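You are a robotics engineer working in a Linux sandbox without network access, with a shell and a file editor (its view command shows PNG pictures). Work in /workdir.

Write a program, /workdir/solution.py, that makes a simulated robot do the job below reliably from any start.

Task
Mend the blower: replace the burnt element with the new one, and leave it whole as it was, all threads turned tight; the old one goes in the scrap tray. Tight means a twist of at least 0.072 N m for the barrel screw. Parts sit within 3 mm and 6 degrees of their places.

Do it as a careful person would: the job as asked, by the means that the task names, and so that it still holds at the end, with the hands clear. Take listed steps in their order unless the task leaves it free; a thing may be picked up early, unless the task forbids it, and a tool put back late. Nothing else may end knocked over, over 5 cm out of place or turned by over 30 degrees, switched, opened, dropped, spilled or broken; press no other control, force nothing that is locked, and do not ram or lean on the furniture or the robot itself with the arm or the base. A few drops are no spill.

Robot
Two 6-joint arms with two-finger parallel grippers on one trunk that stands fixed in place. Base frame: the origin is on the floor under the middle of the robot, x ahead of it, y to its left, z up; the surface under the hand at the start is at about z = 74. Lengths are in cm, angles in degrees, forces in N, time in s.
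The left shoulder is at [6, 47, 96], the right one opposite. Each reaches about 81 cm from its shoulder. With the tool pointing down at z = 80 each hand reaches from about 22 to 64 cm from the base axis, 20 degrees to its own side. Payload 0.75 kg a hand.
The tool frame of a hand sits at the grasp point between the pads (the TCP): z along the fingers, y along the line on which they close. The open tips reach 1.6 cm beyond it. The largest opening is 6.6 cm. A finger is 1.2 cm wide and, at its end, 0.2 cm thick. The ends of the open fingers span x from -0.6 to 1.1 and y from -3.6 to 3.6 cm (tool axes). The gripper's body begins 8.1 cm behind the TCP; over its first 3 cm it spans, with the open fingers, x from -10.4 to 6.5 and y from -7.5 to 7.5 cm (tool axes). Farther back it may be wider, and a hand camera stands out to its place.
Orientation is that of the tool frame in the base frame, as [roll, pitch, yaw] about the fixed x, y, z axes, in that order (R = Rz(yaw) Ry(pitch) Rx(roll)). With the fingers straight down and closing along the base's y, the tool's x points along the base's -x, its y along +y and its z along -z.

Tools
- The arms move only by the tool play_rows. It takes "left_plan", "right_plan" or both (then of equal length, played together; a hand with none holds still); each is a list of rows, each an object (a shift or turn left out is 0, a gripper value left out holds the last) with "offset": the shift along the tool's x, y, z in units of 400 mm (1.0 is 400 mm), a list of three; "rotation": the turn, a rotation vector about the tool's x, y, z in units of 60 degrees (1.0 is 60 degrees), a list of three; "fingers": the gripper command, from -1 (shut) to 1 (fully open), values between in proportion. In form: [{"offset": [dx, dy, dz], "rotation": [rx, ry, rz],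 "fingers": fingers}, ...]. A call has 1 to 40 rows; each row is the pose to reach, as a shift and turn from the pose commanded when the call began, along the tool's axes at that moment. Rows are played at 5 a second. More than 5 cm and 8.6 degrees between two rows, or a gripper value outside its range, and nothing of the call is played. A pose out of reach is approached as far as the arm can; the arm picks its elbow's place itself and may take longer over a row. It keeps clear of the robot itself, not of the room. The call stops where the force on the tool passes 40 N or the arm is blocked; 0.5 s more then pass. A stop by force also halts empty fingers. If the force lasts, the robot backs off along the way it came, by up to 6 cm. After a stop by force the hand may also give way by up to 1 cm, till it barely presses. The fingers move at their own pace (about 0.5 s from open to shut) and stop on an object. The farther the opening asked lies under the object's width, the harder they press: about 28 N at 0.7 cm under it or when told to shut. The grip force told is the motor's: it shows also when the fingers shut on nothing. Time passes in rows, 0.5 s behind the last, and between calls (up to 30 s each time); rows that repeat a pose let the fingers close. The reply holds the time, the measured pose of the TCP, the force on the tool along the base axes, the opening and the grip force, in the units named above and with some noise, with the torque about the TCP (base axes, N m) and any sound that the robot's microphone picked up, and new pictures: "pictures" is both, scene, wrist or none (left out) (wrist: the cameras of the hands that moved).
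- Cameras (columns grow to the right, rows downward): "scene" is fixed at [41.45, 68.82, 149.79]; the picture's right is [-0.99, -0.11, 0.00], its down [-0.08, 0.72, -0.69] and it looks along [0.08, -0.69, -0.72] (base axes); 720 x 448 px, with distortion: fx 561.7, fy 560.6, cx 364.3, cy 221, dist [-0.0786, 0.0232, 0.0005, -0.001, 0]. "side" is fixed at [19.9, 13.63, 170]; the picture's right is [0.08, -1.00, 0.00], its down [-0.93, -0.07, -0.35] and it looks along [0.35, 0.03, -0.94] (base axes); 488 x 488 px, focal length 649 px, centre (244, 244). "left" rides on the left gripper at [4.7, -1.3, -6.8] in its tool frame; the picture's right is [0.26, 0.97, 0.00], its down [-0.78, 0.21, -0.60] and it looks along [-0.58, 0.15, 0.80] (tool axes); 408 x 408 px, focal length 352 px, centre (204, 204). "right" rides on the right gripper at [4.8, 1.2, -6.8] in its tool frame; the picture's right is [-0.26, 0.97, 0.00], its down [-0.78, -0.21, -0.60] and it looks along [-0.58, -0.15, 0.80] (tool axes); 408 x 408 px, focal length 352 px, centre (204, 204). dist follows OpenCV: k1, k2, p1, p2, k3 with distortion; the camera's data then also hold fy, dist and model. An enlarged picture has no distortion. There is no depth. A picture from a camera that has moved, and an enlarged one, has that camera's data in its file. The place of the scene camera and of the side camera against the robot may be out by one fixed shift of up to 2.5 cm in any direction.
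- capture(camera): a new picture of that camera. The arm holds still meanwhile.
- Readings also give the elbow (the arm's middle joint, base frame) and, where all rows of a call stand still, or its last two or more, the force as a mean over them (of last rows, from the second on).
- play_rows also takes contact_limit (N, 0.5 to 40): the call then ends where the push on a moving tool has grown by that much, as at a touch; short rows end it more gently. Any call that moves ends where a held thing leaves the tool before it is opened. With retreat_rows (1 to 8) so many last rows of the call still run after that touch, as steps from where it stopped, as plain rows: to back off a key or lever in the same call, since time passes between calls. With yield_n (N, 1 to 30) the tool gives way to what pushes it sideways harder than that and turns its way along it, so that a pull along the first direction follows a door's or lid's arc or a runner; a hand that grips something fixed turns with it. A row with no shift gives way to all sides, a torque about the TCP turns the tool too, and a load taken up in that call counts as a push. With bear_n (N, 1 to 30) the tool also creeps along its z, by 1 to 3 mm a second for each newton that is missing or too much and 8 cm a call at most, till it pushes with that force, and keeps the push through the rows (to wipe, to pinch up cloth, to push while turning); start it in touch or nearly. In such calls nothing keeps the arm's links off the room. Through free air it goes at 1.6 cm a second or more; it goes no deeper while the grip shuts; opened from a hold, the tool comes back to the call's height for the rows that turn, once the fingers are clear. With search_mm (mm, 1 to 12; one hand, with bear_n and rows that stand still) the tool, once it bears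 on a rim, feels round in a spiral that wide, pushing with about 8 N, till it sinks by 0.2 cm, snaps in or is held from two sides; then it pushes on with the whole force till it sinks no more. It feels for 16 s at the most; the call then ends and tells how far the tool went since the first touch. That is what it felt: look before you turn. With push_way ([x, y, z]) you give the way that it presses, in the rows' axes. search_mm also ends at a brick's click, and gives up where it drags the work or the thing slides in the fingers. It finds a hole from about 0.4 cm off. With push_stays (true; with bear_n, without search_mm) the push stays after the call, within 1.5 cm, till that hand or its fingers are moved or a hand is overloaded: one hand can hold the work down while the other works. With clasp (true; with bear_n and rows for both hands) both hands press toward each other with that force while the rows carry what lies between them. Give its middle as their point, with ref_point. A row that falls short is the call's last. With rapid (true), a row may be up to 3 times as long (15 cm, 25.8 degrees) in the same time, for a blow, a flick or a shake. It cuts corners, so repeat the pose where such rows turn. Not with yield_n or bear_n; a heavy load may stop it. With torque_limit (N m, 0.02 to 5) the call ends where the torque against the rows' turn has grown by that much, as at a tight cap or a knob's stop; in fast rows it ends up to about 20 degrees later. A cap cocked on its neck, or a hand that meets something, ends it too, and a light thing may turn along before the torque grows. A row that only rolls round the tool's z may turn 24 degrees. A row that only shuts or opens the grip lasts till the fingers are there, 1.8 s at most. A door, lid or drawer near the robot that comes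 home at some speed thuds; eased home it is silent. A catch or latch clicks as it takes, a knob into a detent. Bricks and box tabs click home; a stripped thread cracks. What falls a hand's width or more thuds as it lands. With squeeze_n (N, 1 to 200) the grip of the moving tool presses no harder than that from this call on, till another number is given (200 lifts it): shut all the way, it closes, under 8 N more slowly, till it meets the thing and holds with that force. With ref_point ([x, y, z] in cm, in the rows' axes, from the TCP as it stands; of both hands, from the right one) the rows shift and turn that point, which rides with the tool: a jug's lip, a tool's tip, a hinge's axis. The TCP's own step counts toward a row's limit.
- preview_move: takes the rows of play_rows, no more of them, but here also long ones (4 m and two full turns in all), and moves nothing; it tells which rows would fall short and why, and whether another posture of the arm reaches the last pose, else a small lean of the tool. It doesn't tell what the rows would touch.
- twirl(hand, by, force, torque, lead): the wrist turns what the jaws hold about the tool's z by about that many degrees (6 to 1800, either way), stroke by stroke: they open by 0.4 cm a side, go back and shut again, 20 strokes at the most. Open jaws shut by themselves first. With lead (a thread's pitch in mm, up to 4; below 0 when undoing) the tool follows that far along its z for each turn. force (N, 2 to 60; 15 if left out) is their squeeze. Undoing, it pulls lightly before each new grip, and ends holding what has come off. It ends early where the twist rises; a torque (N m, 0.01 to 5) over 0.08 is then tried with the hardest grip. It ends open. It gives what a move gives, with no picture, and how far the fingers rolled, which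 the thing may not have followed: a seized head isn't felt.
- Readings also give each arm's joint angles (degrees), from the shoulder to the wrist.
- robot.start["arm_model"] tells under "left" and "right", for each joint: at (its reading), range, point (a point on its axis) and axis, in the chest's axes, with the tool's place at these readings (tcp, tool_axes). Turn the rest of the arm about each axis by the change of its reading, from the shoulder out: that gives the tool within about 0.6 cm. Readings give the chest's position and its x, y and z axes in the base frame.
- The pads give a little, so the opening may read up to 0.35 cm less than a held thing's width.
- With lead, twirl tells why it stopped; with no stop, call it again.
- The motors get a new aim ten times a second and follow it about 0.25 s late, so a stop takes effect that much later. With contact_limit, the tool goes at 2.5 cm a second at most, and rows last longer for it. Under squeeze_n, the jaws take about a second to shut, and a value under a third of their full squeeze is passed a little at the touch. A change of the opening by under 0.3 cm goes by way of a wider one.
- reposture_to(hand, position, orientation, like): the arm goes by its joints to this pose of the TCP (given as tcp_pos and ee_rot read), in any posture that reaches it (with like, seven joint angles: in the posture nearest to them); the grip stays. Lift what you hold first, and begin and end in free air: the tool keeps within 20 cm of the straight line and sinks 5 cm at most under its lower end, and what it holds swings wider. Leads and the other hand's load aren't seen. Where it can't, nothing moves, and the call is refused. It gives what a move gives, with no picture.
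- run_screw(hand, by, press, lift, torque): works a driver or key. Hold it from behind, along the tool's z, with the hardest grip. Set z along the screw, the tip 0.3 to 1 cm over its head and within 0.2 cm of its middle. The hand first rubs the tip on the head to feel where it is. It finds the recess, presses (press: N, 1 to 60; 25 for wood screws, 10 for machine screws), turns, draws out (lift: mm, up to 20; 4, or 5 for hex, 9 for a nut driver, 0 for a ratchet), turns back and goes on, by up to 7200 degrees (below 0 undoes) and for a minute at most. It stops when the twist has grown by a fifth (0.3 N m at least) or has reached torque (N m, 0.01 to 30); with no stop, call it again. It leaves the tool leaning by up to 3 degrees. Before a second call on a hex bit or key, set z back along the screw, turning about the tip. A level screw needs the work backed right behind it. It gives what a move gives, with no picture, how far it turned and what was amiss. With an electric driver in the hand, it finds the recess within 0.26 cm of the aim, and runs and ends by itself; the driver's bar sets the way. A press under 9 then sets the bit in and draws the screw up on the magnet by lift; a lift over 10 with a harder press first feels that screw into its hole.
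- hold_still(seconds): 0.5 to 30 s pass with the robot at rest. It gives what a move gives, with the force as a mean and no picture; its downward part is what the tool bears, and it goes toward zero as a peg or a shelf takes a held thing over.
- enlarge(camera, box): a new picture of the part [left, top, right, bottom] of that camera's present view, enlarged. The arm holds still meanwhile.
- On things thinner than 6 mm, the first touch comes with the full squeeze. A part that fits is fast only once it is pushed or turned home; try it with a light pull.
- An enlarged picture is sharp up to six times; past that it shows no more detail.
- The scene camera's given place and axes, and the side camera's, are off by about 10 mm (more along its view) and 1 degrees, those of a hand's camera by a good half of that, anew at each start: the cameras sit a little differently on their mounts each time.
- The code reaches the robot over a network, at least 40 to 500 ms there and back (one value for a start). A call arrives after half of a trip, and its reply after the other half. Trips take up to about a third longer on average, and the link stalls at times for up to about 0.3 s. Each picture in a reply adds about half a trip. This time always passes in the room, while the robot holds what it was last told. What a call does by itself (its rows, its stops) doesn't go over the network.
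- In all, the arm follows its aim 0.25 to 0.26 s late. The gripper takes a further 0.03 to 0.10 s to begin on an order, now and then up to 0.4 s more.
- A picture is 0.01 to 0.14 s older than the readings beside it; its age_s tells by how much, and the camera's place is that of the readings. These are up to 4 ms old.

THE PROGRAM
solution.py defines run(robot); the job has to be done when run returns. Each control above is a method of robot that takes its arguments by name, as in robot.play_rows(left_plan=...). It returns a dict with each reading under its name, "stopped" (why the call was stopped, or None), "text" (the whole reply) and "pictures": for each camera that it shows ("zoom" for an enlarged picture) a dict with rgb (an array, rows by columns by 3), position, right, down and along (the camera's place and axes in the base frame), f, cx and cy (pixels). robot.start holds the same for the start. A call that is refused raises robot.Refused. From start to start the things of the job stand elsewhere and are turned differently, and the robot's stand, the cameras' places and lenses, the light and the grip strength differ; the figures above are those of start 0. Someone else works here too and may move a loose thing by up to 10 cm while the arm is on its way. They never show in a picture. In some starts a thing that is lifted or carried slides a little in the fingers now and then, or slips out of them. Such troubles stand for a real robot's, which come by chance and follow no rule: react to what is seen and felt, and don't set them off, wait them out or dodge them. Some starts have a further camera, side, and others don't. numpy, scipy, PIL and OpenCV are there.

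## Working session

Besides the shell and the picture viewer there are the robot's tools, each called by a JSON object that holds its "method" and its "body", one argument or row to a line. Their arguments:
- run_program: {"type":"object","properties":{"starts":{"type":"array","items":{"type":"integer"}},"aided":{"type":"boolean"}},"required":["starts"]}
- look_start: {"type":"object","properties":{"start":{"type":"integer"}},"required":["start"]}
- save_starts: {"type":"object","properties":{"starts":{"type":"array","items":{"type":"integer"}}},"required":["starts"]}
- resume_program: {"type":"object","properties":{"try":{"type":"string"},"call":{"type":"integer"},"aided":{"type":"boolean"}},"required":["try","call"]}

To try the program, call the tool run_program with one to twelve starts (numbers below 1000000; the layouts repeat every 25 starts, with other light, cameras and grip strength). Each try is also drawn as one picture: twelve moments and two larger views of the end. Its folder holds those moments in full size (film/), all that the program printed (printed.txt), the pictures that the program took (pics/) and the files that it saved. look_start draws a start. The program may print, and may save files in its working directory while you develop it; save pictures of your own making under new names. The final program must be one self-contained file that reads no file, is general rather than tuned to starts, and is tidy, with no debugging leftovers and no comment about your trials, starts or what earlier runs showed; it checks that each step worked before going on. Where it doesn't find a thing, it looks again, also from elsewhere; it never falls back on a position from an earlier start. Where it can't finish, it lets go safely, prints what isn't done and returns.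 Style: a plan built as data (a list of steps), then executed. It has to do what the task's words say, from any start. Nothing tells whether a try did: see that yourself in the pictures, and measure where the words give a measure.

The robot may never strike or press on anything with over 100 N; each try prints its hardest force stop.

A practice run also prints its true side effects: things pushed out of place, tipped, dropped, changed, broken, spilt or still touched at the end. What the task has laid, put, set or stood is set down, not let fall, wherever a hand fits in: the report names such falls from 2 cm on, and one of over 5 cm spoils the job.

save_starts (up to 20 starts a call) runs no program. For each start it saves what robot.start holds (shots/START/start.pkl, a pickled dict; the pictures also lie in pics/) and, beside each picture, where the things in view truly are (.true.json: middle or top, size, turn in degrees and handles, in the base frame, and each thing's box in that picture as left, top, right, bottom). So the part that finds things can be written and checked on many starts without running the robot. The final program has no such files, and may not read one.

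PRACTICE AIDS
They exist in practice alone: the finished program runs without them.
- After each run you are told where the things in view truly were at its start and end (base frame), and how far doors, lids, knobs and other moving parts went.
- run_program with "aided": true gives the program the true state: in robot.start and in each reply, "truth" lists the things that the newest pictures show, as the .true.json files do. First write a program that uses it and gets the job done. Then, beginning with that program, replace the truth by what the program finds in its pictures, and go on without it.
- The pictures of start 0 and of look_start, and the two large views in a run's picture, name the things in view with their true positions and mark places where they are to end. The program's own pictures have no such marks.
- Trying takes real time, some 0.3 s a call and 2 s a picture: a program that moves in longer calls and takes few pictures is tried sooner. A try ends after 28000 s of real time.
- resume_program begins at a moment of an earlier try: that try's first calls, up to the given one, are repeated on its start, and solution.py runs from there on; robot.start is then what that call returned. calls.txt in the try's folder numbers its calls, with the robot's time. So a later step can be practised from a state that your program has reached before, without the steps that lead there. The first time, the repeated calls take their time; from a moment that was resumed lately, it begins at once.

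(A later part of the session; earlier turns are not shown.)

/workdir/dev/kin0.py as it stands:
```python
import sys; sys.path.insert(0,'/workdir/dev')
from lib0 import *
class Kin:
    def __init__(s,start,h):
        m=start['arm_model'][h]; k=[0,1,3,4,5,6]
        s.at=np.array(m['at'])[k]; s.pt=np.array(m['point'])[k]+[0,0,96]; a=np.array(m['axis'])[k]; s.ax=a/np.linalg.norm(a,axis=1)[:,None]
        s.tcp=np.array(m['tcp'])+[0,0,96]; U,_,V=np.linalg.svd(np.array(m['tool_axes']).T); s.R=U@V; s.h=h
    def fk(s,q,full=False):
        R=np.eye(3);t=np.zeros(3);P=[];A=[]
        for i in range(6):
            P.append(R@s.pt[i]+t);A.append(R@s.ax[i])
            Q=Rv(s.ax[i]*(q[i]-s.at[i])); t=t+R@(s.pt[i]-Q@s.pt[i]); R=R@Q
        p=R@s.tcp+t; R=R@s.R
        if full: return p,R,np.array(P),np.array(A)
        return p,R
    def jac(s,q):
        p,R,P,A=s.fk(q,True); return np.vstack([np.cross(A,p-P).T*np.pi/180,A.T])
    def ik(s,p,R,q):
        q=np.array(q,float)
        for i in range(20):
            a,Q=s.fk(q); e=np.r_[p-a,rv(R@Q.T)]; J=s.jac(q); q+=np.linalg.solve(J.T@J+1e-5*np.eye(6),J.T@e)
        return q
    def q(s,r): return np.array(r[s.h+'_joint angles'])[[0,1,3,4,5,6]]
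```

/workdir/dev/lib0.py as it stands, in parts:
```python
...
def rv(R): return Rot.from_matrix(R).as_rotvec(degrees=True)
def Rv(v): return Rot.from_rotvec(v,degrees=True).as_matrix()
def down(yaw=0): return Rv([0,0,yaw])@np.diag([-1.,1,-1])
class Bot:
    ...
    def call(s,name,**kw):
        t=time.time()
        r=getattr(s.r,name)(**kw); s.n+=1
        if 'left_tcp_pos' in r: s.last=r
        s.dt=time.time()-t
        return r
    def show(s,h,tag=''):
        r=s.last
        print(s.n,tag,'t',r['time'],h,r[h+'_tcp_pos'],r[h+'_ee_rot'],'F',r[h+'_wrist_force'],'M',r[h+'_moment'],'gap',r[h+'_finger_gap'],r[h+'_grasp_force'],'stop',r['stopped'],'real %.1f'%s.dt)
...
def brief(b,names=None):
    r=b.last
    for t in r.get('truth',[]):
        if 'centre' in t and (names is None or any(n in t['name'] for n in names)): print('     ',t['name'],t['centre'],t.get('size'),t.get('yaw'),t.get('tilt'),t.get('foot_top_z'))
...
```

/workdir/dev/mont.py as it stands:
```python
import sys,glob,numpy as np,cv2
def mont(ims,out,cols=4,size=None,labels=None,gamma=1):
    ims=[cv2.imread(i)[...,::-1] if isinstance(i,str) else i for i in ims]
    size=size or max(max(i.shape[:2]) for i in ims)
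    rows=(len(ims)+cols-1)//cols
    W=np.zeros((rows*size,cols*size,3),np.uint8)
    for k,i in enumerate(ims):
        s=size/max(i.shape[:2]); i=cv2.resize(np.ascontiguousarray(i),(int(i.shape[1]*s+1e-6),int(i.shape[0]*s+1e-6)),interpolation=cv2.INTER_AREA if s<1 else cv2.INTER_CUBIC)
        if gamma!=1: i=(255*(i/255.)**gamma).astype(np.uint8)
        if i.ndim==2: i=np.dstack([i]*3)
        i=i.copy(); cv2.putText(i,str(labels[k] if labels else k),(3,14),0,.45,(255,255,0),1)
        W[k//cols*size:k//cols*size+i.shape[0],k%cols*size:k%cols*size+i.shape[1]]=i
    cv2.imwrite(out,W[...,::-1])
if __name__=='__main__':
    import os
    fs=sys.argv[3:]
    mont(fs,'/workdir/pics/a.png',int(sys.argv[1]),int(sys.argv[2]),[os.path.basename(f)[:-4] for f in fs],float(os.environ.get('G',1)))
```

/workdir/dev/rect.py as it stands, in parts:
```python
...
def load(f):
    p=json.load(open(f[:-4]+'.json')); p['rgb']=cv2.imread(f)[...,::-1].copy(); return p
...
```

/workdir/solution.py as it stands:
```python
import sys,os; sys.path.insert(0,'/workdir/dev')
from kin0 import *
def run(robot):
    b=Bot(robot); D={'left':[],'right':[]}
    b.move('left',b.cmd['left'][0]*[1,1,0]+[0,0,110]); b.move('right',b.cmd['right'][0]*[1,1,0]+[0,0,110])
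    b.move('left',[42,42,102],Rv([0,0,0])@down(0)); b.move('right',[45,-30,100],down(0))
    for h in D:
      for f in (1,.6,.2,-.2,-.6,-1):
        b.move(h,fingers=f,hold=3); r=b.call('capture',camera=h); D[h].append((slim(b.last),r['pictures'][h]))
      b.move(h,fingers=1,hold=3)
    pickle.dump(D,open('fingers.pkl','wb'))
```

```bash
cd /workdir; P=runs/008_start0/pics; python3 dev/mont.py 3 520 $P/019_zoom.png $P/024_left.png $P/040_left.png $P/045_left.png $P/046_left.png $P/047_left.png; cat runs/008_start0/printed.txt | tail -40; ls runs/006_start0/pics | head -100
```

```text
16  t 40.4 left [45.44, 24.44, 90.14] [179.0, -1.3, -179.9] F [1.2, -1.1, -6.4] M [-0.14, -0.35, -0.01] gap 4.37 16.9 stop None real 1.4
      heat guard [45.4, 24.0, 88.1] [8.2, 8.2, 5.8] -90.0 1 [85.1, 91.1]
      cross screwdriver [34.0, 0.0, 76.4] [20.4, 3.4, 3.1] 90.0 0 [74.9, 78.0]
17  t 41.8 left [45.41, 24.44, 91.83] [178.9, -1.5, -179.9] F [4.2, -2.4, -7.4] M [-0.1, -0.32, -0.02] gap 4.37 16.4 stop None real 1.8
      heat guard [45.4, 24.0, 89.8] [8.2, 8.2, 5.8] -90.0 1 [86.8, 92.8]
      cross screwdriver [34.0, 0.0, 76.4] [20.4, 3.4, 3.1] 90.0 0 [74.9, 78.0]
18  t 44.0 left [45.45, 24.44, 95.95] [178.7, -1.8, -179.9] F [1.8, -0.6, -6.3] M [-0.11, -0.26, 0.0] gap 4.37 16.8 stop None real 3.1
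      heat guard [45.4, 24.1, 93.9] [8.2, 8.2, 5.8] -90.0 2 [90.9, 97.0]
      barrel screw [45.5, 27.1, 84.4] [0.9, 0.9, 1.6] -90.0 0 [83.6, 85.2]
      cross screwdriver [34.0, 0.0, 76.4] [20.4, 3.4, 3.1] 90.0 0 [74.9, 78.0]
19  t 45.8 left [45.58, 24.36, 98.85] [178.7, -1.8, -179.9] F [0.8, -1.3, -6.4] M [-0.12, -0.28, 0.02] gap 4.37 16.6 stop None real 1.3
      heat guard [45.5, 24.0, 96.9] [8.2, 8.2, 5.8] -90.0 2 [93.8, 99.9]
      barrel screw [45.5, 27.1, 84.4] [0.9, 0.9, 1.6] -90.0 0 [83.6, 85.2]
      cross screwdriver [34.0, 0.0, 76.4] [20.4, 3.4, 3.1] 90.0 0 [74.9, 78.0]
21  t 50.3 left [44.1, 55.95, 83.16] [-179.8, 0.1, 179.9] F [1.6, 0.1, 2.8] M [-0.03, 0.21, -0.03] gap 4.37 16.4 stop None real 1.2
22  t 53.3 left [44.13, 56.0, 79.79] [-179.8, 0.4, 179.9] F [0.9, 0.0, 8.5] M [-0.15, 0.34, -0.04] gap 4.37 16.2 stop None real 3.2
      heat guard [44.3, 56.2, 77.8] [8.2, 8.2, 5.8] -91.0 0 [74.9, 80.7]
23  t 55.6 left [44.13, 55.99, 79.78] [-179.8, 0.4, 180.0] F [0.4, 0.0, -1.3] M [0.06, 0.04, -0.04] gap 6.55 0.0 stop None real 2.3
      heat guard [44.3, 56.2, 77.8] [8.2, 8.2, 5.8] -91.0 0 [74.9, 80.7]
      ceramic diffuser [45.5, 24.0, 90.4] [2.8, 2.8, 1.5] -90.0 0 [89.7, 91.2]
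      steel barrel [45.5, 24.0, 88.1] [7.3, 3.3, 7.5] -90.0 0 [84.4, 91.9]
      heat guard [44.3, 56.2, 77.8] [8.2, 8.2, 5.8] -91.0 0 [74.9, 80.7]
      new element [54.9, 2.4, 76.1] [2.3, 2.3, 6.1] -71.0 90 [74.5, 77.6]
      barrel screw [45.5, 27.1, 84.4] [0.9, 0.9, 1.6] -90.0 0 [83.6, 85.2]
      barrel screw [45.5, 20.9, 84.4] [0.9, 0.9, 1.6] -90.0 0 [83.6, 85.2]
      nozzle [52.9, 45.4, 77.1] [3.3, 3.3, 4.4] -90.0 0 [74.9, 79.3]
      hand blower [49.2, 24.0, 79.8] [14.0, 20.5, 9.9] -90.0 0 [74.9, 84.8]
      blower kit board [44.0, 24.0, 74.9] [84.0, 34.0, 1.9] -90.0 0 [74.0, 75.9]
      cross screwdriver [34.0, 0.0, 76.4] [20.4, 3.4, 3.1] 90.0 0 [74.9, 78.0]
      scrap tray [51.0, -6.0, 76.3] [12.0, 9.0, 2.8] -90.0 0 [74.9, 77.7]
      blower leaflet [80.6, 15.7, 87.3] [42.0, 19.3, 26.5] -108.0 0 [74.0, 100.5]
Traceback (most recent call last):
  File "solution.py", line 23, in run
    zoom_at(b,'scene',robot.start['pictures']['scene'],[45.5,24,87],100)
                      ~~~~~~~~~~~~~~~~~~~~~~~^^^^^^^^^
KeyError: 'scene'
000_left.json
000_left.png
000_right.json
000_right.png
000_scene.json
000_scene.png
000_side.json
000_side.png
005_zoom.json
005_zoom.png
006_zoom.json
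006_zoom.png
008_zoom.json
008_zoom.png
009_zoom.json
009_zoom.png
012_zoom.json
012_zoom.png
013_zoom.json
013_zoom.png
015_zoom.json
015_zoom.png
016_zoom.json
016_zoom.png
020_left.json
020_left.png
022_left.json
022_left.png
024_left.json
024_left.png
027_left.json
027_left.png
029_left.json
029_left.png
031_left.json
031_left.png
034_left.json
034_left.png
036_left.json
036_left.png
038_left.json
038_left.png
040_left.json
040_left.png
043_left.json
043_left.png
045_left.json
045_left.png
048_left.json
048_left.png
050_left.json
050_left.png
052_left.json
052_left.png
055_left.json
055_left.png
057_left.json
057_left.png
059_left.json
059_left.png
062_left.json
062_left.png
064_left.json
064_left.png
066_left.json
066_left.png
069_left.json
069_left.png
071_left.json
071_left.png
073_left.json
073_left.png
076_left.json
076_left.png
078_left.json
078_left.png
081_left.json
081_left.png
083_left.json
083_left.png
085_left.json
085_left.png
088_left.json
088_left.png
090_left.json
090_left.png
092_left.json
092_left.png
095_left.json
095_left.png
097_left.json
097_left.png
099_left.json
099_left.png
102_left.json
102_left.png
104_left.json
104_left.png
106_left.json
106_left.png
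```

View /workdir/pics/a.png

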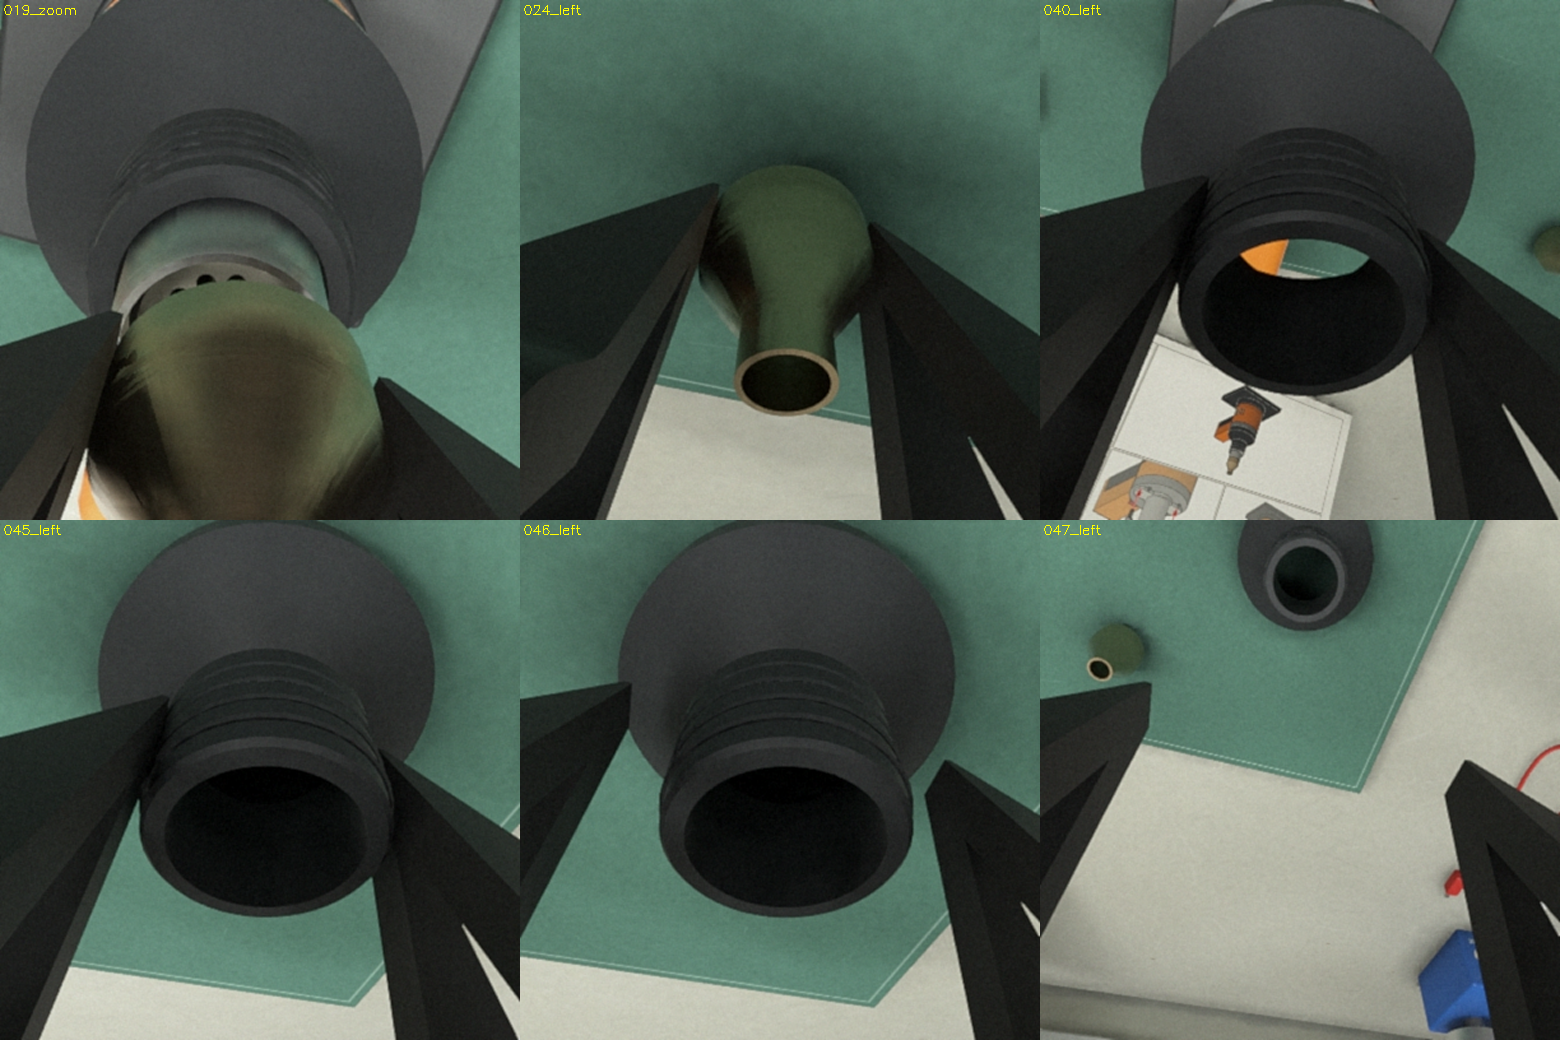

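```bash
cd /workdir; ls pics; ls runs/003_start0/pics runs/004_start6/pics runs/005_start0/pics; cat runs/008_start0/solution.py
```

```text
a.png
b.png
scenes.png
sides.png
runs/003_start0/pics:
000_left.json
000_left.png
000_right.json
000_right.png
000_scene.json
000_scene.png
000_side.json
000_side.png
001_zoom.json
001_zoom.png
002_zoom.json
002_zoom.png
003_zoom.json
003_zoom.png
004_zoom.json
004_zoom.png
005_zoom.json
005_zoom.png
006_zoom.json
006_zoom.png
007_zoom.json
007_zoom.png
008_zoom.json
008_zoom.png
009_zoom.json
009_zoom.png
010_zoom.json
010_zoom.png
011_zoom.json
011_zoom.png
012_zoom.json
012_zoom.png

runs/004_start6/pics:
000_left.json
000_left.png
000_right.json
000_right.png
000_scene.json
000_scene.png
000_side.json
000_side.png
001_zoom.json
001_zoom.png
002_zoom.json
002_zoom.png
003_zoom.json
003_zoom.png
004_zoom.json
004_zoom.png
005_zoom.json
005_zoom.png
006_zoom.json
006_zoom.png
007_zoom.json
007_zoom.png
008_zoom.json
008_zoom.png
009_zoom.json
009_zoom.png
010_zoom.json
010_zoom.png

runs/005_start0/pics:
000_left.json
000_left.png
000_right.json
000_right.png
000_scene.json
000_scene.png
000_side.json
000_side.png
001_left.json
001_left.png
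027_left.json
027_left.png
028_left.json
028_left.png
030_left.json
030_left.png
031_left.json
031_left.png
040_left.json
040_left.png
041_zoom.json
041_zoom.png
042_scene.json
042_scene.png
import sys,os; sys.path.insert(0,'/workdir/dev')
from lib0 import *
def run(robot):
    b=Bot(robot); h='left'
    b.move(h,[45.5,24.3,101],down(0)); 
    b.move(h,[52,46,101]); b.move(h,[52,46,79]); b.show(h); brief(b,['nozzle'])
    b.move(h,[52,46,76.3],step=.3,contact_limit=8,pictures='both'); b.show(h); extra(b); brief(b,['nozzle'])
    b.cmd[h]=b.pose(h)
    b.move(h,fingers=1,hold=2,pictures='wrist');b.show(h); brief(b,['nozzle'])
    b.move(h,[52,46,84],down(0),pictures='wrist'); b.move(h,[50,40,100]); 
    b.goto(h,[45.6,24.3,97],down(0),it=1); b.call('capture',camera=h)
    b.goto(h,[45.6,24.3,89.6],down(0),it=1); b.show(h)
    b.move(h,fingers=-1,hold=5,squeeze_n=20,pictures='wrist'); b.show(h); extra(b)
    p=b.cmd[h][0]
    for dz in (.6,1.2,2,4,8,11):
        b.move(h,p+[0,0,dz],step=.5,pictures='both' if dz in(1.2,8) else 'none'); b.show(h); extra(b); brief(b,['guard','screw'])
    b.move(h,[44,56,101]); b.move(h,[44,56,83]); b.show(h)
    b.move(h,[44,56,79.5],step=.3,contact_limit=8,pictures='both'); b.show(h); extra(b); brief(b,['guard'])
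    b.cmd[h]=b.pose(h)
    b.move(h,fingers=1,hold=2,pictures='wrist');b.show(h); brief(b,['guard'])
    b.move(h,[44,56,101],down(0),pictures='wrist')
    b.move(h,[44,24,98],down(0),pictures='both'); brief(b)
    zoom_at(b,'scene',robot.start['pictures']['scene'],[45.5,24,87],100)
    b.move(h,[32,30,108],down(0),pictures='both')
    zoom_at(b,'scene',robot.start['pictures']['scene'],[45.5,24,87],100)
    zoom_at(b,'side',Cam and b.call('capture',camera='side')['pictures']['side'],[45.5,24,87],90)
```

```bash
cd /workdir; python3 -c "
import pickle,numpy as np
s=pickle.load(open('shots/0/start.pkl','rb'))
print(s.keys())
for h in ('left','right'):
    m=s['arm_model'][h]
    for k,v in m.items(): print(h,k,np.round(v,3).tolist() if not isinstance(v,str) else v)
p=s['pictures']['left']
print({k:v for k,v in p.items() if k!='rgb'})
print(s['text'][:1500])
"; cat shots/0/pics/000_scene.true.json 2>/dev/null | head -c 1500 || ls shots/0
```

```text
dict_keys(['stopped', 'text', 'time', 'left_tcp_pos', 'left_ee_rot', 'left_wrist_force', 'left_moment', 'left_finger_gap', 'left_grasp_force', 'left_joint angles', 'left_elbow', 'right_tcp_pos', 'right_ee_rot', 'right_wrist_force', 'right_moment', 'right_finger_gap', 'right_grasp_force', 'right_joint angles', 'right_elbow', 'chest position', 'chest axes', 'pictures', 'arm_model'])
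left at [24.82, 4.01, 0.0, 79.57, -0.01, 97.29, 24.74]
left range [[-175.0, 175.0], [-104.0, 70.0], [0.0, 0.0], [2.0, 178.0], [-175.0, 175.0], [-105.0, 126.0], [-175.0, 175.0]]
left point [[6.0, 47.0, -4.8], [6.0, 47.0, 0.0], [6.0, 47.0, 0.0], [13.3, 43.63, 29.51], [31.34, 35.28, 31.74], [40.36, 31.11, 32.86], [40.21, 31.18, 22.39]]
left axis [[0.0, 0.0, -1.0], [0.42, 0.908, 0.0], [0.0, 0.0, 0.0], [0.42, 0.908, 0.0], [-0.902, 0.417, -0.112], [0.42, 0.908, 0.0], [0.014, -0.007, 1.0]]
{"time_s": 0.0, "things": [{"name": "steel barrel", "centre": [45.5, 24.0, 88.1], "size": [7.3, 3.3, 7.5], "yaw": -90.0, "tilt": 0, "foot_top_z": [84.4, 91.9], "box": [360, 287, 386, 304]}, {"name": "heat guard", "centre": [45.5, 24.0, 87.3], "size": [8.2, 8.2, 5.8], "yaw": -90.0, "tilt": 0, "foot_top_z": [84.4, 90.2], "box": [342, 286, 402, 344]}, {"name": "new element", "centre": [54.9, 2.4, 76.1], "size": [2.3, 2.3, 6.1], "yaw": -71.0, "tilt": 90, "foot_top_z": [74.5, 77.6], "box": [314, 230, 349, 247]}, {"name": "nozzle", "centre": [45.5, 24.0, 93.5], "size": [3.3, 3.3, 4.4], "yaw": -90.0, "tilt": 0, "foot_top_z": [91.3, 95.7], "box": [360, 261, 386, 295]}, {"name": "scrap tray", "top": [51.0, -6.0, 75.3], "size": [11.0, 8.0], "yaw": -90.0}, {"name": "cross screwdriver", "centre": [34.0, 0.0, 76.4], "size": [20.4, 3.4, 3.1], "yaw": 90.0, "tilt": 0, "foot_top_z": [74.9, 78.0], "handles": [[34.0, -5.6, 76.4]], "box": [447, 195, 460, 287]}, {"name": "hand blower", "centre": [49.2, 24.0, 79.8], "size": [14.0, 20.5, 9.9], "yaw": -90.0, "tilt": 0, "foot_top_z": [74.9, 84.8], "box": [274, 308, 417, 401]}, {"name": "blower kit board", "centre": [44.0, 24.0, 74.9], "size": [84.0, 34.0, 1.9], "yaw": -90.0, "tilt": 0, "foot_top_z": [74.0, 75.9], "box": [238, 167, 498, 456]}, {"name": "scrap tray", "centre":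 [51.0, -6.0, 76.3], "size": [12.0, 9.0, 2.8], "yaw": -90.0, "tilt": 0, "foot_top_z": [74.9, 77.7], "box": [331, 178, 387, 235]}]}Traceback (most recent call last):
  File "<string>", line 7, in <module>
    for k,v in m.items(): print(h,k,np.round(v,3).tolist() if not isinstance(v,str) else v)
                                    ~~~~~~~~^^^^^
    return _wrapfunc(a, 'round', decimals=decimals, out=out)
    return _wrapit(obj, method, *args, **kwds)
    result = getattr(arr, method)(*args, **kwds)
numpy._core._exceptions._UFuncOutputCastingError: Cannot cast ufunc 'multiply' output from dtype('float64') to dtype('bool') with casting rule 'same_kind'
```

```bash
cd /workdir; python3 -c "
import pickle,numpy as np
s=pickle.load(open('shots/0/start.pkl','rb'))
for k,v in s['arm_model']['right'].items(): print(k,v)
p=s['pictures']['left']
print({k:v for k,v in p.items() if k!='rgb'})
print(s['left_tcp_pos'],s['left_ee_rot'],s['left_joint angles'])
import json,glob
for i in range(25):
    s=pickle.load(open(f'shots/{i}/start.pkl','rb'))
    T={}
    for f in glob.glob(f'shots/{i}/pics/*.true.json'):
        for t in json.load(open(f))['things']:
            if 'centre' in t: T[t['name']]=t
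    g=lambda n:(T[n]['centre'][:2],T[n]['yaw']) if n in T else None
    print(i,g('heat guard'),'el',g('new element'),'tray',g('scrap tray'),'drv',g('cross screwdriver'),'card',g('blower leaflet'),np.round(s['left_tcp_pos']),np.round(s['right_tcp_pos']))
"
```

```text
at [62.3, 28.86, 0.0, 47.87, 0.04, 104.28, 62.02]
range [[-175.0, 175.0], [-104.0, 70.0], [0.0, 0.0], [2.0, 178.0], [-175.0, 175.0], [-105.0, 126.0], [-175.0, 175.0]]
point [[6.0, -47.0, -4.81], [6.0, -47.0, 0.0], [6.0, -47.0, 0.0], [15.16, -29.56, 23.4], [24.2, -12.32, 27.99], [28.73, -3.71, 30.28], [28.64, -3.87, 19.81]]
axis [[0.0, 0.0, 1.0], [-0.8854, 0.4648, 0.0], [0.0, 0.0, 0.0], [-0.8854, 0.4648, 0.0], [0.4524, 0.8618, 0.2295], [-0.8855, 0.4647, 0.0007], [-0.0088, -0.0153, -0.9998]]
slides [False, False, False, False, False, False, False]
tcp [28.56, -4.01, 10.31]
tool_axes [[-1.0, -0.0043, 0.0081], [-0.0044, 0.9999, -0.0153], [-0.008, -0.0153, -0.9999]]
{'position': array([ 35.42,  29.97, 115.61]), 'right': array([-0.2531,  0.9674,  0.0094]), 'down': array([0.7834, 0.1993, 0.5886]), 'along': array([ 0.5676,  0.1565, -0.8083]), 'f': 352.2, 'cx': 204.0, 'cy': 204.0, 'age_s': 0.026}
[40.09, 31.25, 108.89] [179.6, -0.7, 180.0] [24.8, 4.0, 0.0, 79.6, 0.0, 97.3, 24.7]
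0 ([45.5, 24.0], -90.0) el ([54.9, 2.4], -71.0) tray ([51.0, -6.0], -90.0) drv ([34.0, 0.0], 90.0) card None [ 40.  31. 109.] [ 29.  -4. 106.]
1 ([50.5, 19.0], -90.0) el ([45.4, 9.4], 97.0) tray ([56.0, -11.0], -90.0) drv ([39.0, -5.0], 90.0) card None [ 40.  35. 109.] [ 28.  -7. 106.]
2 ([50.5, 19.0], -90.0) el ([58.3, 8.6], -179.0) tray ([58.4, -4.3], 7.0) drv ([39.0, -5.0], 90.0) card None [ 29.  20. 112.] [ 29.  -4. 107.]
3 ([45.5, 19.0], -90.0) el ([44.6, 29.0], 48.0) tray ([51.5, -6.7], 111.0) drv ([34.0, -5.0], 90.0) card None [ 28.  22. 113.] [ 35.  -5. 101.]
4 ([40.5, 14.0], -90.0) el ([43.0, -1.7], 32.0) tray ([44.7, -11.0], 3.0) drv ([29.0, -10.0], 90.0) card None [ 29.  20. 112.] [ 34.  -7. 101.]
5 ([40.5, 9.0], -90.0) el ([47.8, -3.8], 85.0) tray ([46.8, -17.0], 41.0) drv ([29.0, -15.0], 90.0) card None [ 30.  19. 112.] [ 27. -11. 109.]
6 ([40.5, 19.0], -90.0) el ([39.2, -2.9], 19.0) tray ([46.0, -11.0], -90.0) drv ([29.0, -5.0], 90.0) card ([71.0, 16.7], -97.0) [ 42.  30. 104.] [ 35.  -4. 101.]
7 ([40.5, 14.0], -90.0) el ([51.5, -2.2], -171.0) tray ([46.0, -16.0], -90.0) drv ([29.0, -10.0], 90.0) card None [ 31.  17. 107.] [ 28.  -5. 106.]
8 ([45.5, 9.0], -90.0) el ([56.6, -13.9], 81.0) tray ([46.7, -15.0], 169.0) drv ([34.0, -15.0], 90.0) card None [ 37.  20. 105.] [ 32. -16. 108.]
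9 ([45.5, 9.0], -90.0) el ([49.0, 21.1], 28.0) tray ([51.0, -21.0], -90.0) drv ([34.0, -15.0], 90.0) card None [ 34.  24. 108.] [ 33. -12. 101.]
10 ([40.5, 14.0], -90.0) el ([52.7, 3.9], 155.0) tray ([46.0, -16.0], -90.0) drv ([29.0, -10.0], 90.0) card ([74.0, 5.9], -95.0) [ 35.  22. 101.] [ 35.  -6. 101.]
11 ([40.5, 14.0], -90.0) el ([42.2, -1.2], 12.0) tray ([46.0, -16.0], -90.0) drv ([29.0, -10.0], 90.0) card ([72.7, 10.7], -100.0) [ 36.  21. 101.] [ 33. -11. 101.]
12 ([40.5, 19.0], -90.0) el ([33.9, 1.4], -83.0) tray ([46.0, -11.0], -90.0) drv ([29.0, -5.0], 90.0) card None [ 32.  27. 112.] [ 29.  -1. 106.]
13 ([50.5, 14.0], -90.0) el ([46.2, 3.0], 36.0) tray ([54.6, -10.4], -95.0) drv ([39.0, -10.0], 90.0) card None [ 33.  25. 104.] [ 34. -10. 103.]
14 ([40.5, 14.0], -90.0) el ([50.7, -0.6], 13.0) tray ([45.0, -11.6], -84.0) drv ([29.0, -10.0], 90.0) card None [ 31.  17. 112.] [ 34.  -7. 101.]
15 ([40.5, 9.0], -90.0) el ([54.5, -0.8], 158.0) tray ([45.8, -14.5], 180.0) drv ([29.0, -15.0], 90.0) card None [ 30.  74. 108.] [ 28.  -8. 107.]
16 ([40.5, 9.0], -90.0) el ([51.7, -4.8], 123.0) tray ([43.0, -15.6], -169.0) drv ([29.0, -15.0], 90.0) card ([70.2, 1.5], -89.0) [ 32.  14. 101.] [ 27. -10. 107.]
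17 ([45.5, 9.0], -90.0) el ([54.3, -2.8], 64.0) tray ([51.0, -21.0], -90.0) drv ([34.0, -15.0], 90.0) card None [ 32.  14. 106.] [ 27. -10. 108.]
18 ([45.5, 14.0], -90.0) el ([49.3, 2.7], 150.0) tray ([51.0, -16.0], -90.0) drv ([34.0, -10.0], 90.0) card ([74.6, 13.3], -88.0) [ 40.  21. 101.] [ 35.  -5. 101.]
19 ([40.5, 14.0], -90.0) el ([42.5, -0.6], 177.0) tray ([46.6, -10.7], 25.0) drv ([29.0, -10.0], 90.0) card ([70.8, 12.7], -82.0) [ 41.  33. 106.] [ 34.  -7. 101.]
20 ([40.5, 14.0], -90.0) el ([52.4, 1.7], 65.0) tray ([46.0, -16.0], -90.0) drv ([29.0, -10.0], 90.0) card None [ 33.  25. 110.] [ 28.  -5. 107.]
21 ([40.5, 19.0], -90.0) el ([33.7, 29.0], 153.0) tray ([46.0, -11.0], -90.0) drv ([29.0, -5.0], 90.0) card ([68.6, 12.4], -88.0) [ 36.  29. 104.] [ 29.  -0. 104.]
22 ([40.5, 24.0], -90.0) el ([48.8, 11.6], -151.0) tray ([46.0, -6.0], -90.0) drv ([29.0, 0.0], 90.0) card ([68.5, 13.8], -87.0) [ 31.  28. 113.] [ 35.  -1. 101.]
23 ([40.5, 14.0], -90.0) el ([44.4, -4.0], 21.0) tray ([46.0, -16.0], -90.0) drv ([29.0, -10.0], 90.0) card ([67.2, 7.6], -90.0) [ 28.  76. 109.] [ 33. -11. 101.]
24 ([40.5, 14.0], -90.0) el ([44.2, 0.1], -179.0) tray ([46.0, -16.0], -90.0) drv ([29.0, -10.0], 90.0) card None [ 28.  21. 113.] [ 28.  -8. 106.]
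```

```bash
cd /workdir; cat > dev/m1.py <<'EOF'
import sys; sys.path.insert(0,'/workdir/dev')
from kin0 import *
DB=np.array([0.22,0.7,0.28,0.15,0.25,0.25])
class Arm:
    def __init__(s,b,h,start):
        s.b=b; s.h=h; s.K=Kin(start,h); s.lead=np.zeros(6)
    def pose(s): return s.b.pose(s.h)
    def q(s): return s.K.ik(*s.pose(),s.K.q(s.b.last))
    def play(s,Q,fingers=None,ff=1.,hold=0,**kw):
        q0=s.q(); p0,R0=s.K.fk(q0+s.lead); rows=[]; lead=s.lead.copy(); prev=q0
        for q in Q:
            d=q-prev; go=np.abs(d)>0.02
            lead=np.where(go,lead+ff*(np.sign(d)*DB-lead),lead); prev=np.where(go,q,prev)
            p,R=s.K.fk(q+lead)
            rows.append(dict(offset=(R0.T@(p-p0)/40).tolist(),rotation=(rv(R0.T@R)/60).tolist()))
        rows+= [dict(rows[-1]) for _ in range(hold)]
        if fingers is not None:
            for r in rows: r['fingers']=fingers
        r=s.b.call('play_rows',**{s.h+'_plan':rows},**kw)
        q1=s.q()
        if r['stopped'] or any(k in kw for k in('bear_n','yield_n')): s.lead=np.zeros(6)
        else:
            moved=np.where(np.abs(q1-prev)<np.abs(q0-prev)-0.08,1,0)|(np.abs(q1-q0)>0.08)
            s.lead=np.where(moved&(np.abs(lead)>0),np.sign(lead)*DB,np.clip(Q[-1]+lead-q1,-DB,DB))
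        return r
    def line(s,p=None,R=None,step=3.,astep=6.):
        p0,R0=s.pose(); p=p0 if p is None else np.array(p,float); R=R0 if R is None else R
        w=rv(R0.T@R); n=int(max(1,np.ceil(np.linalg.norm(p-p0)/step),np.ceil(np.linalg.norm(w)/astep)))
        Q=[]; q=s.q()
        for i in range(1,n+1):
            q=s.K.ik(p0+(p-p0)*i/n,R0@Rv(w*i/n),q); Q.append(q)
        return Q
    def run(s,Q,**kw):
        while len(Q)>24:
            s.play(Q[:20],**{k:v for k,v in kw.items() if k not in('pictures','hold')}); Q=Q[20:]
        return s.play(Q,**kw)
    def move(s,p=None,R=None,step=3.,astep=6.,**kw): return s.run(s.line(p,R,step,astep),**kw)
    def jmove(s,p,R,seed=None,**kw):
        q0=s.q(); q1=s.K.ik(np.array(p,float),R,q0 if seed is None else seed)
        n=2
        while True:
            Q=[q0+(q1-q0)*i/n for i in range(n+1)]; F=[s.K.fk(q) for q in Q]
            if all(np.linalg.norm(a[0]-c[0])<3.2 and np.linalg.norm(rv(a[1].T@c[1]))<6 for a,c in zip(F,F[1:])): break
            n+=1+n//5
        return s.run(Q[1:],**kw)
    def err(s,p,R):
        a,Q=s.pose(); return np.array(p)-a,rv(R@Q.T)
    def settle(s,p,R,tol=.05,it=4,log=False):
        for i in range(it):
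            e,w=s.err(p,R)
            if log: print('   settle',i,e,w)
            if np.linalg.norm(e[:2])<tol and abs(e[2])<2.5*tol and np.linalg.norm(w)<.4: break
            q0=s.q(); q=s.K.ik(np.array(p,float),R,q0); q=np.where(np.abs(q-q0)>[.04,.1,.06,.06,.06,.15],q,q0)
            s.play([q],ff=.85)
    def goto(s,p,R,**kw):
        s.move(p,R); s.settle(p,R,**kw)
    def fingers(s,f,n=4,**kw):
        return s.b.call('play_rows',**{s.h+'_plan':[dict(fingers=f)]*n},**kw)
START=pickle.load(open('/workdir/shots/0/start.pkl','rb'))
def setup(robot):
    b=Bot(robot); return b,Arm(b,'left',START),Arm(b,'right',START)
def thing(b,name,k=0):
    L=[t for t in b.last.get('truth',[]) if t['name']==name and 'centre' in t]
    return L[k] if len(L)>k else None
def axes(z,x):
    z=np.array(z,float); z/=np.linalg.norm(z); x=np.array(x,float); x-=z*(x@z); x/=np.linalg.norm(x); return np.array([x,np.cross(z,x),z]).T
EOF
cat > solution.py <<'EOF'
import sys,os; sys.path.insert(0,'/workdir/dev')
from m1 import *
def run(robot):
    b,L,R=setup(robot)
    L.move([36,30,108],down(0),pictures='both'); brief(b,['driver'])
    # right: camera side (tool x) toward the handle's end (-y)
    G=axes([0,0,-1],[0,-1,0])
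    R.move([34,-10,100],down(0)); R.move([34,-3.2,90],G); R.settle([34,-3.2,90],G,log=True); b.call('capture',camera='right')
    R.move([34,-3.2,80],G); R.settle([34,-3.2,80],G,log=True); b.call('capture',camera='right')
    R.move([34,-3.2,76.9],G,step=1); R.settle([34,-3.2,76.9],G,log=True); b.show('right')
    R.fingers(-1,5,squeeze_n=30,pictures='both'); b.show('right'); brief(b,['driver'])
    R.move([34,-3.2,100],G,pictures='both'); b.show('right'); brief(b,['driver'])
    print(b.last['right_joint angles'])
EOF
```

```text
(no output)
```

{"method": "resume_program", "body": {
  "try": "runs/008_start0",
  "call": 40,
  "aided": true
}}

```text
start 0: the program ran to its end; ended at 83 s after 18 calls; force stops 0; side effects: bl driver is still touched; picture: runs/013_start0/film.png
truly, at the start (base frame, cm): steel barrel middle [45.5, 24.0, 88.1], turned -90.0 degrees; heat guard middle [45.5, 24.0, 87.3], turned -90.0 degrees; new element middle [54.9, 2.4, 76.1], turned -71.0 degrees; nozzle middle [45.5, 24.0, 93.5], turned -90.0 degrees; scrap tray top [51.0, -6.0, 75.3], turned -90.0 degrees; cross screwdriver middle [34.0, 0.0, 76.4], turned 90.0 degrees; hand blower middle [49.2, 24.0, 79.8], turned -90.0 degrees; blower kit board middle [44.0, 24.0, 74.9], turned -90.0 degrees; scrap tray middle [51.0, -6.0, 76.3], turned -90.0 degrees
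truly, at the end (base frame, cm): ceramic diffuser middle [45.5, 24.0, 90.4], turned -90.0 degrees; steel barrel middle [45.5, 24.0, 88.1], turned -90.0 degrees; heat guard middle [44.3, 56.2, 77.8], turned -91.0 degrees; new element middle [54.9, 2.4, 76.1], turned -71.0 degrees; barrel screw middle [45.5, 27.1, 84.4], turned -90.0 degrees; barrel screw middle [45.5, 20.9, 84.4], turned -90.0 degrees; nozzle middle [52.9, 45.4, 77.1], turned -90.0 degrees; scrap tray top [51.0, -6.0, 75.3], turned -90.0 degrees; cross screwdriver middle [34.4, -0.3, 98.8], turned 91.0 degrees; scrap tray middle [51.0, -6.0, 76.3], turned -90.0 degrees; hand blower middle [49.2, 24.0, 79.8], turned -90.0 degrees; blower kit board middle [44.0, 24.0, 74.9], turned -90.0 degrees
      cross screwdriver [34.0, 0.0, 76.4] [20.4, 3.4, 3.1] 90.0 0 [74.9, 78.0]
   settle 0 [-0.15 -0.12  0.16] [ 0.1  0.1 -0.1]
   settle 1 [-0.16 -0.18  0.18] [-0.   0.2 -0.5]
   settle 2 [0.09 0.04 0.09] [-0.1 -0.1 -0.2]
   settle 3 [0.08 0.21 0.02] [ 0.3 -0.1  0.3]
   settle 0 [-0.03 -0.04 -0.22] [-0.2  0.   0.3]
   settle 1 [-0.03  0.02  0.1 ] [-0.2  0.  -0. ]
   settle 0 [-0.03  0.07 -0.05] [ 0.1  0.1 -0. ]
   settle 1 [0.1  0.09 0.24] [ 0.4 -0.2  0.4]
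   settle 2 [0.08 0.01 0.21] [ 0.1 -0.2 -0.2]
   settle 3 [0.01 0.05 0.18] [ 0.  -0.1 -0. ]
16  t 78.3 right [34.0, -3.29, 77.0] [179.9, -0.4, -90.1] F [-0.5, -1.0, -6.2] M [0.27, -0.06, -0.07] gap 6.6 0.2 stop None real 0.5
17  t 80.3 right [34.03, -3.25, 77.11] [-179.9, -0.5, -90.0] F [2.1, 3.3, -0.1] M [-0.15, 0.16, -0.06] gap 3.09 28.6 stop None real 2.3
      cross screwdriver [34.1, 0.0, 76.5] [20.4, 3.4, 3.1] 91.0 0 [74.9, 78.1]
18  t 82.6 right [34.19, -3.51, 99.4] [179.6, -0.2, -89.7] F [-6.0, -8.9, -6.1] M [0.09, -0.25, -0.02] gap 3.09 28.2 stop None real 2.8
      cross screwdriver [34.3, -0.3, 98.8] [20.4, 3.4, 3.1] 91.0 1 [97.2, 100.4]
[57.0, 34.8, 0.0, 51.1, 0.2, 94.5, -33.4]
```

```bash
cd /workdir; P=runs/013_start0/pics; ls $P; python3 dev/mont.py 3 520 $P/*_right.png $P/*left.png $P/058_scene.png
```

```text
052_left.json
052_left.png
052_scene.json
052_scene.png
053_left.json
053_left.png
053_scene.json
053_scene.png
061_right.json
061_right.png
065_right.json
065_right.png
071_right.json
071_right.png
071_scene.json
071_scene.png
072_right.json
072_right.png
072_scene.json
072_scene.png[ WARN:0@0.054] global loadsave.cpp:275 findDecoder imread_('runs/013_start0/pics/058_scene.png'): can't open/read file: check file path/integrity
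Traceback (most recent call last):
  File "/workdir/dev/mont.py", line 17, in <module>
    mont(fs,'/workdir/pics/a.png',int(sys.argv[1]),int(sys.argv[2]),[os.path.basename(f)[:-4] for f in fs],float(os.environ.get('G',1)))
    ~~~~^^^^^^^^^^^^^^^^^^^^^^^^^^^^^^^^^^^^^^^^^^^^^^^^^^^^^^^^^^^^^^^^^^^^^^^^^^^^^^^^^^^^^^^^^^^^^^^^^^^^^^^^^^^^^^^^^^^^^^^^^^^^^^^^
  File "/workdir/dev/mont.py", line 3, in mont
    ims=[cv2.imread(i)[...,::-1] if isinstance(i,str) else i for i in ims]
         ~~~~~~~~~~~~~^^^^^^^^^^
TypeError: 'NoneType' object is not subscriptable
```

View /workdir/pics/a.png

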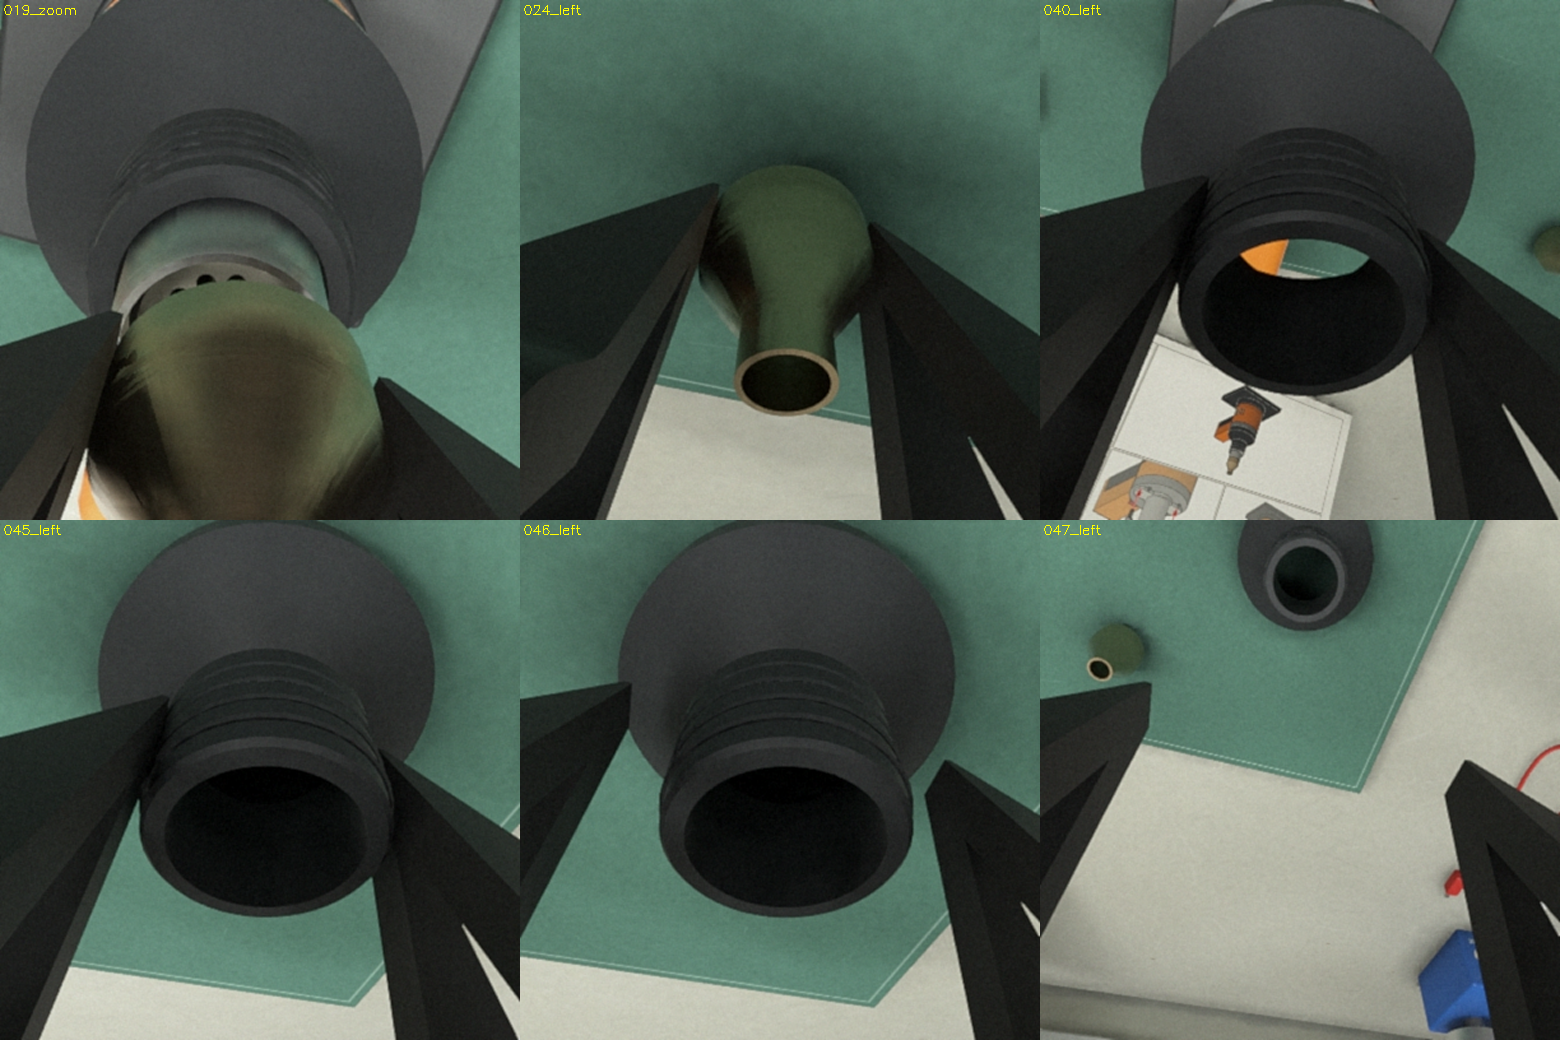

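```bash
cd /workdir; P=runs/013_start0/pics; python3 dev/mont.py 3 460 $P/*_right.png $P/*left.png
```

```text
(no output)
```

View /workdir/pics/a.png

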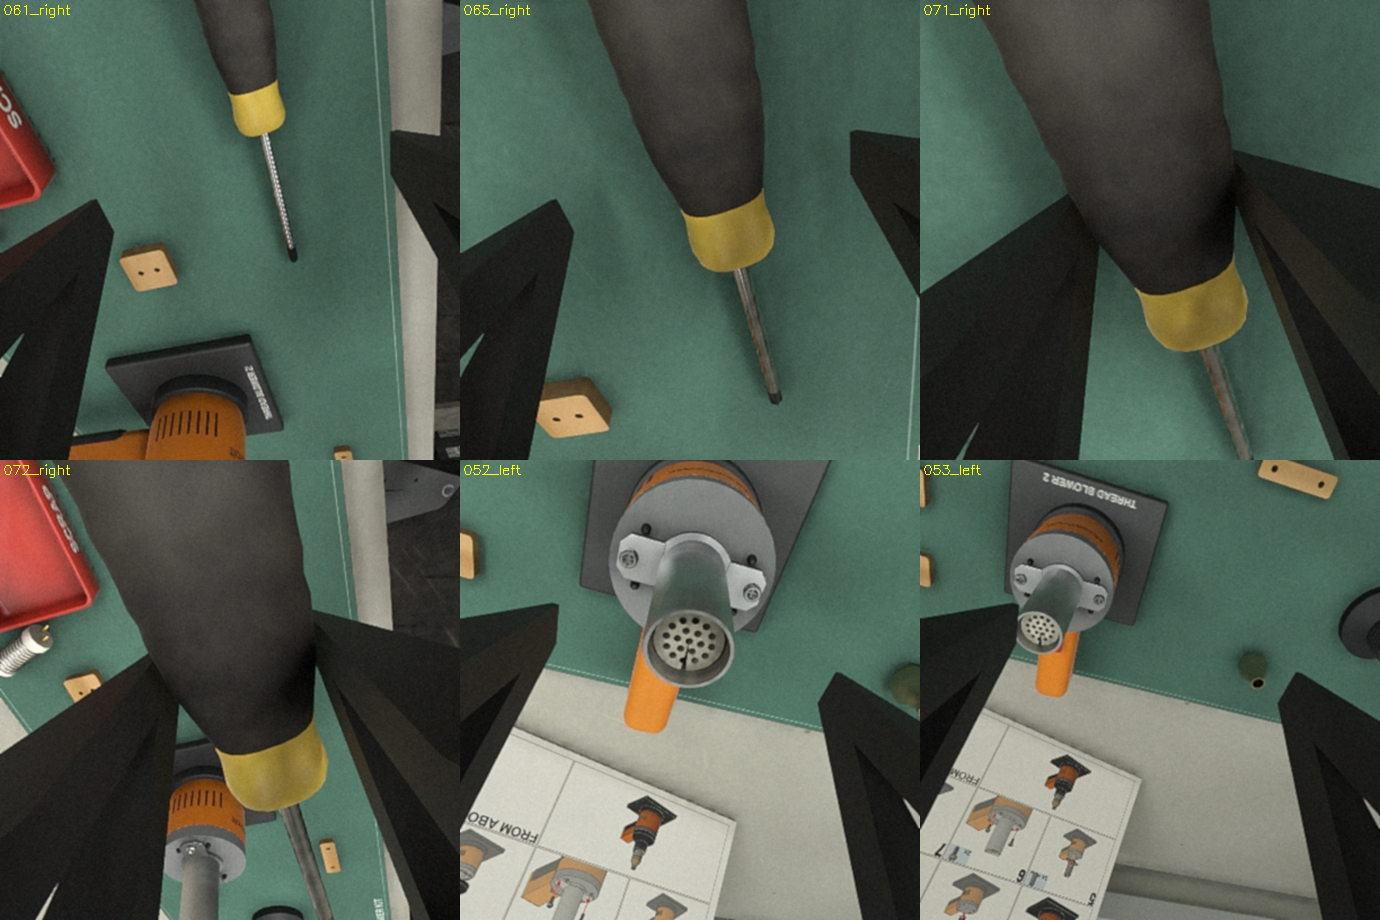

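```bash
cd /workdir; tail -3 runs/013_start0/calls.txt; cat > solution.py <<'EOF'
import sys,os; sys.path.insert(0,'/workdir/dev')
from m1 import *
def run(robot):
    b,L,R=setup(robot)
    H=np.array([33.5,8,95.]); az=np.array([27.5,55,0]); az=az/np.linalg.norm(az)
    G=axes(az,[0,0,1])
    L.move([36,30,110],down(0))
    R.jmove([33,-3,101],axes(az+[0,0,-1],[0,0,1])); R.jmove(H,G); R.settle(H,G,log=True); print(b.last['right_joint angles'])
    R.fingers(-1,1,pictures='both'); brief(b,['driver']); print(thing(b,'cross screwdriver'))
    Q=axes([0,0,-1],az)
    print(L.K.ik(H+[0,0,11],Q,L.q()),L.K.ik(H+[0,0,11],axes([0,0,-1],-az),L.q()))
    Q=axes([0,0,-1],-az)
    L.move([33.5,14,106],Q); L.goto(H+[0,0,10],Q); L.fingers(1,1,pictures='both')
EOF
```

```text
56 78.3 s play_rows
57 80.3 s play_rows
58 82.6 s play_rows
```

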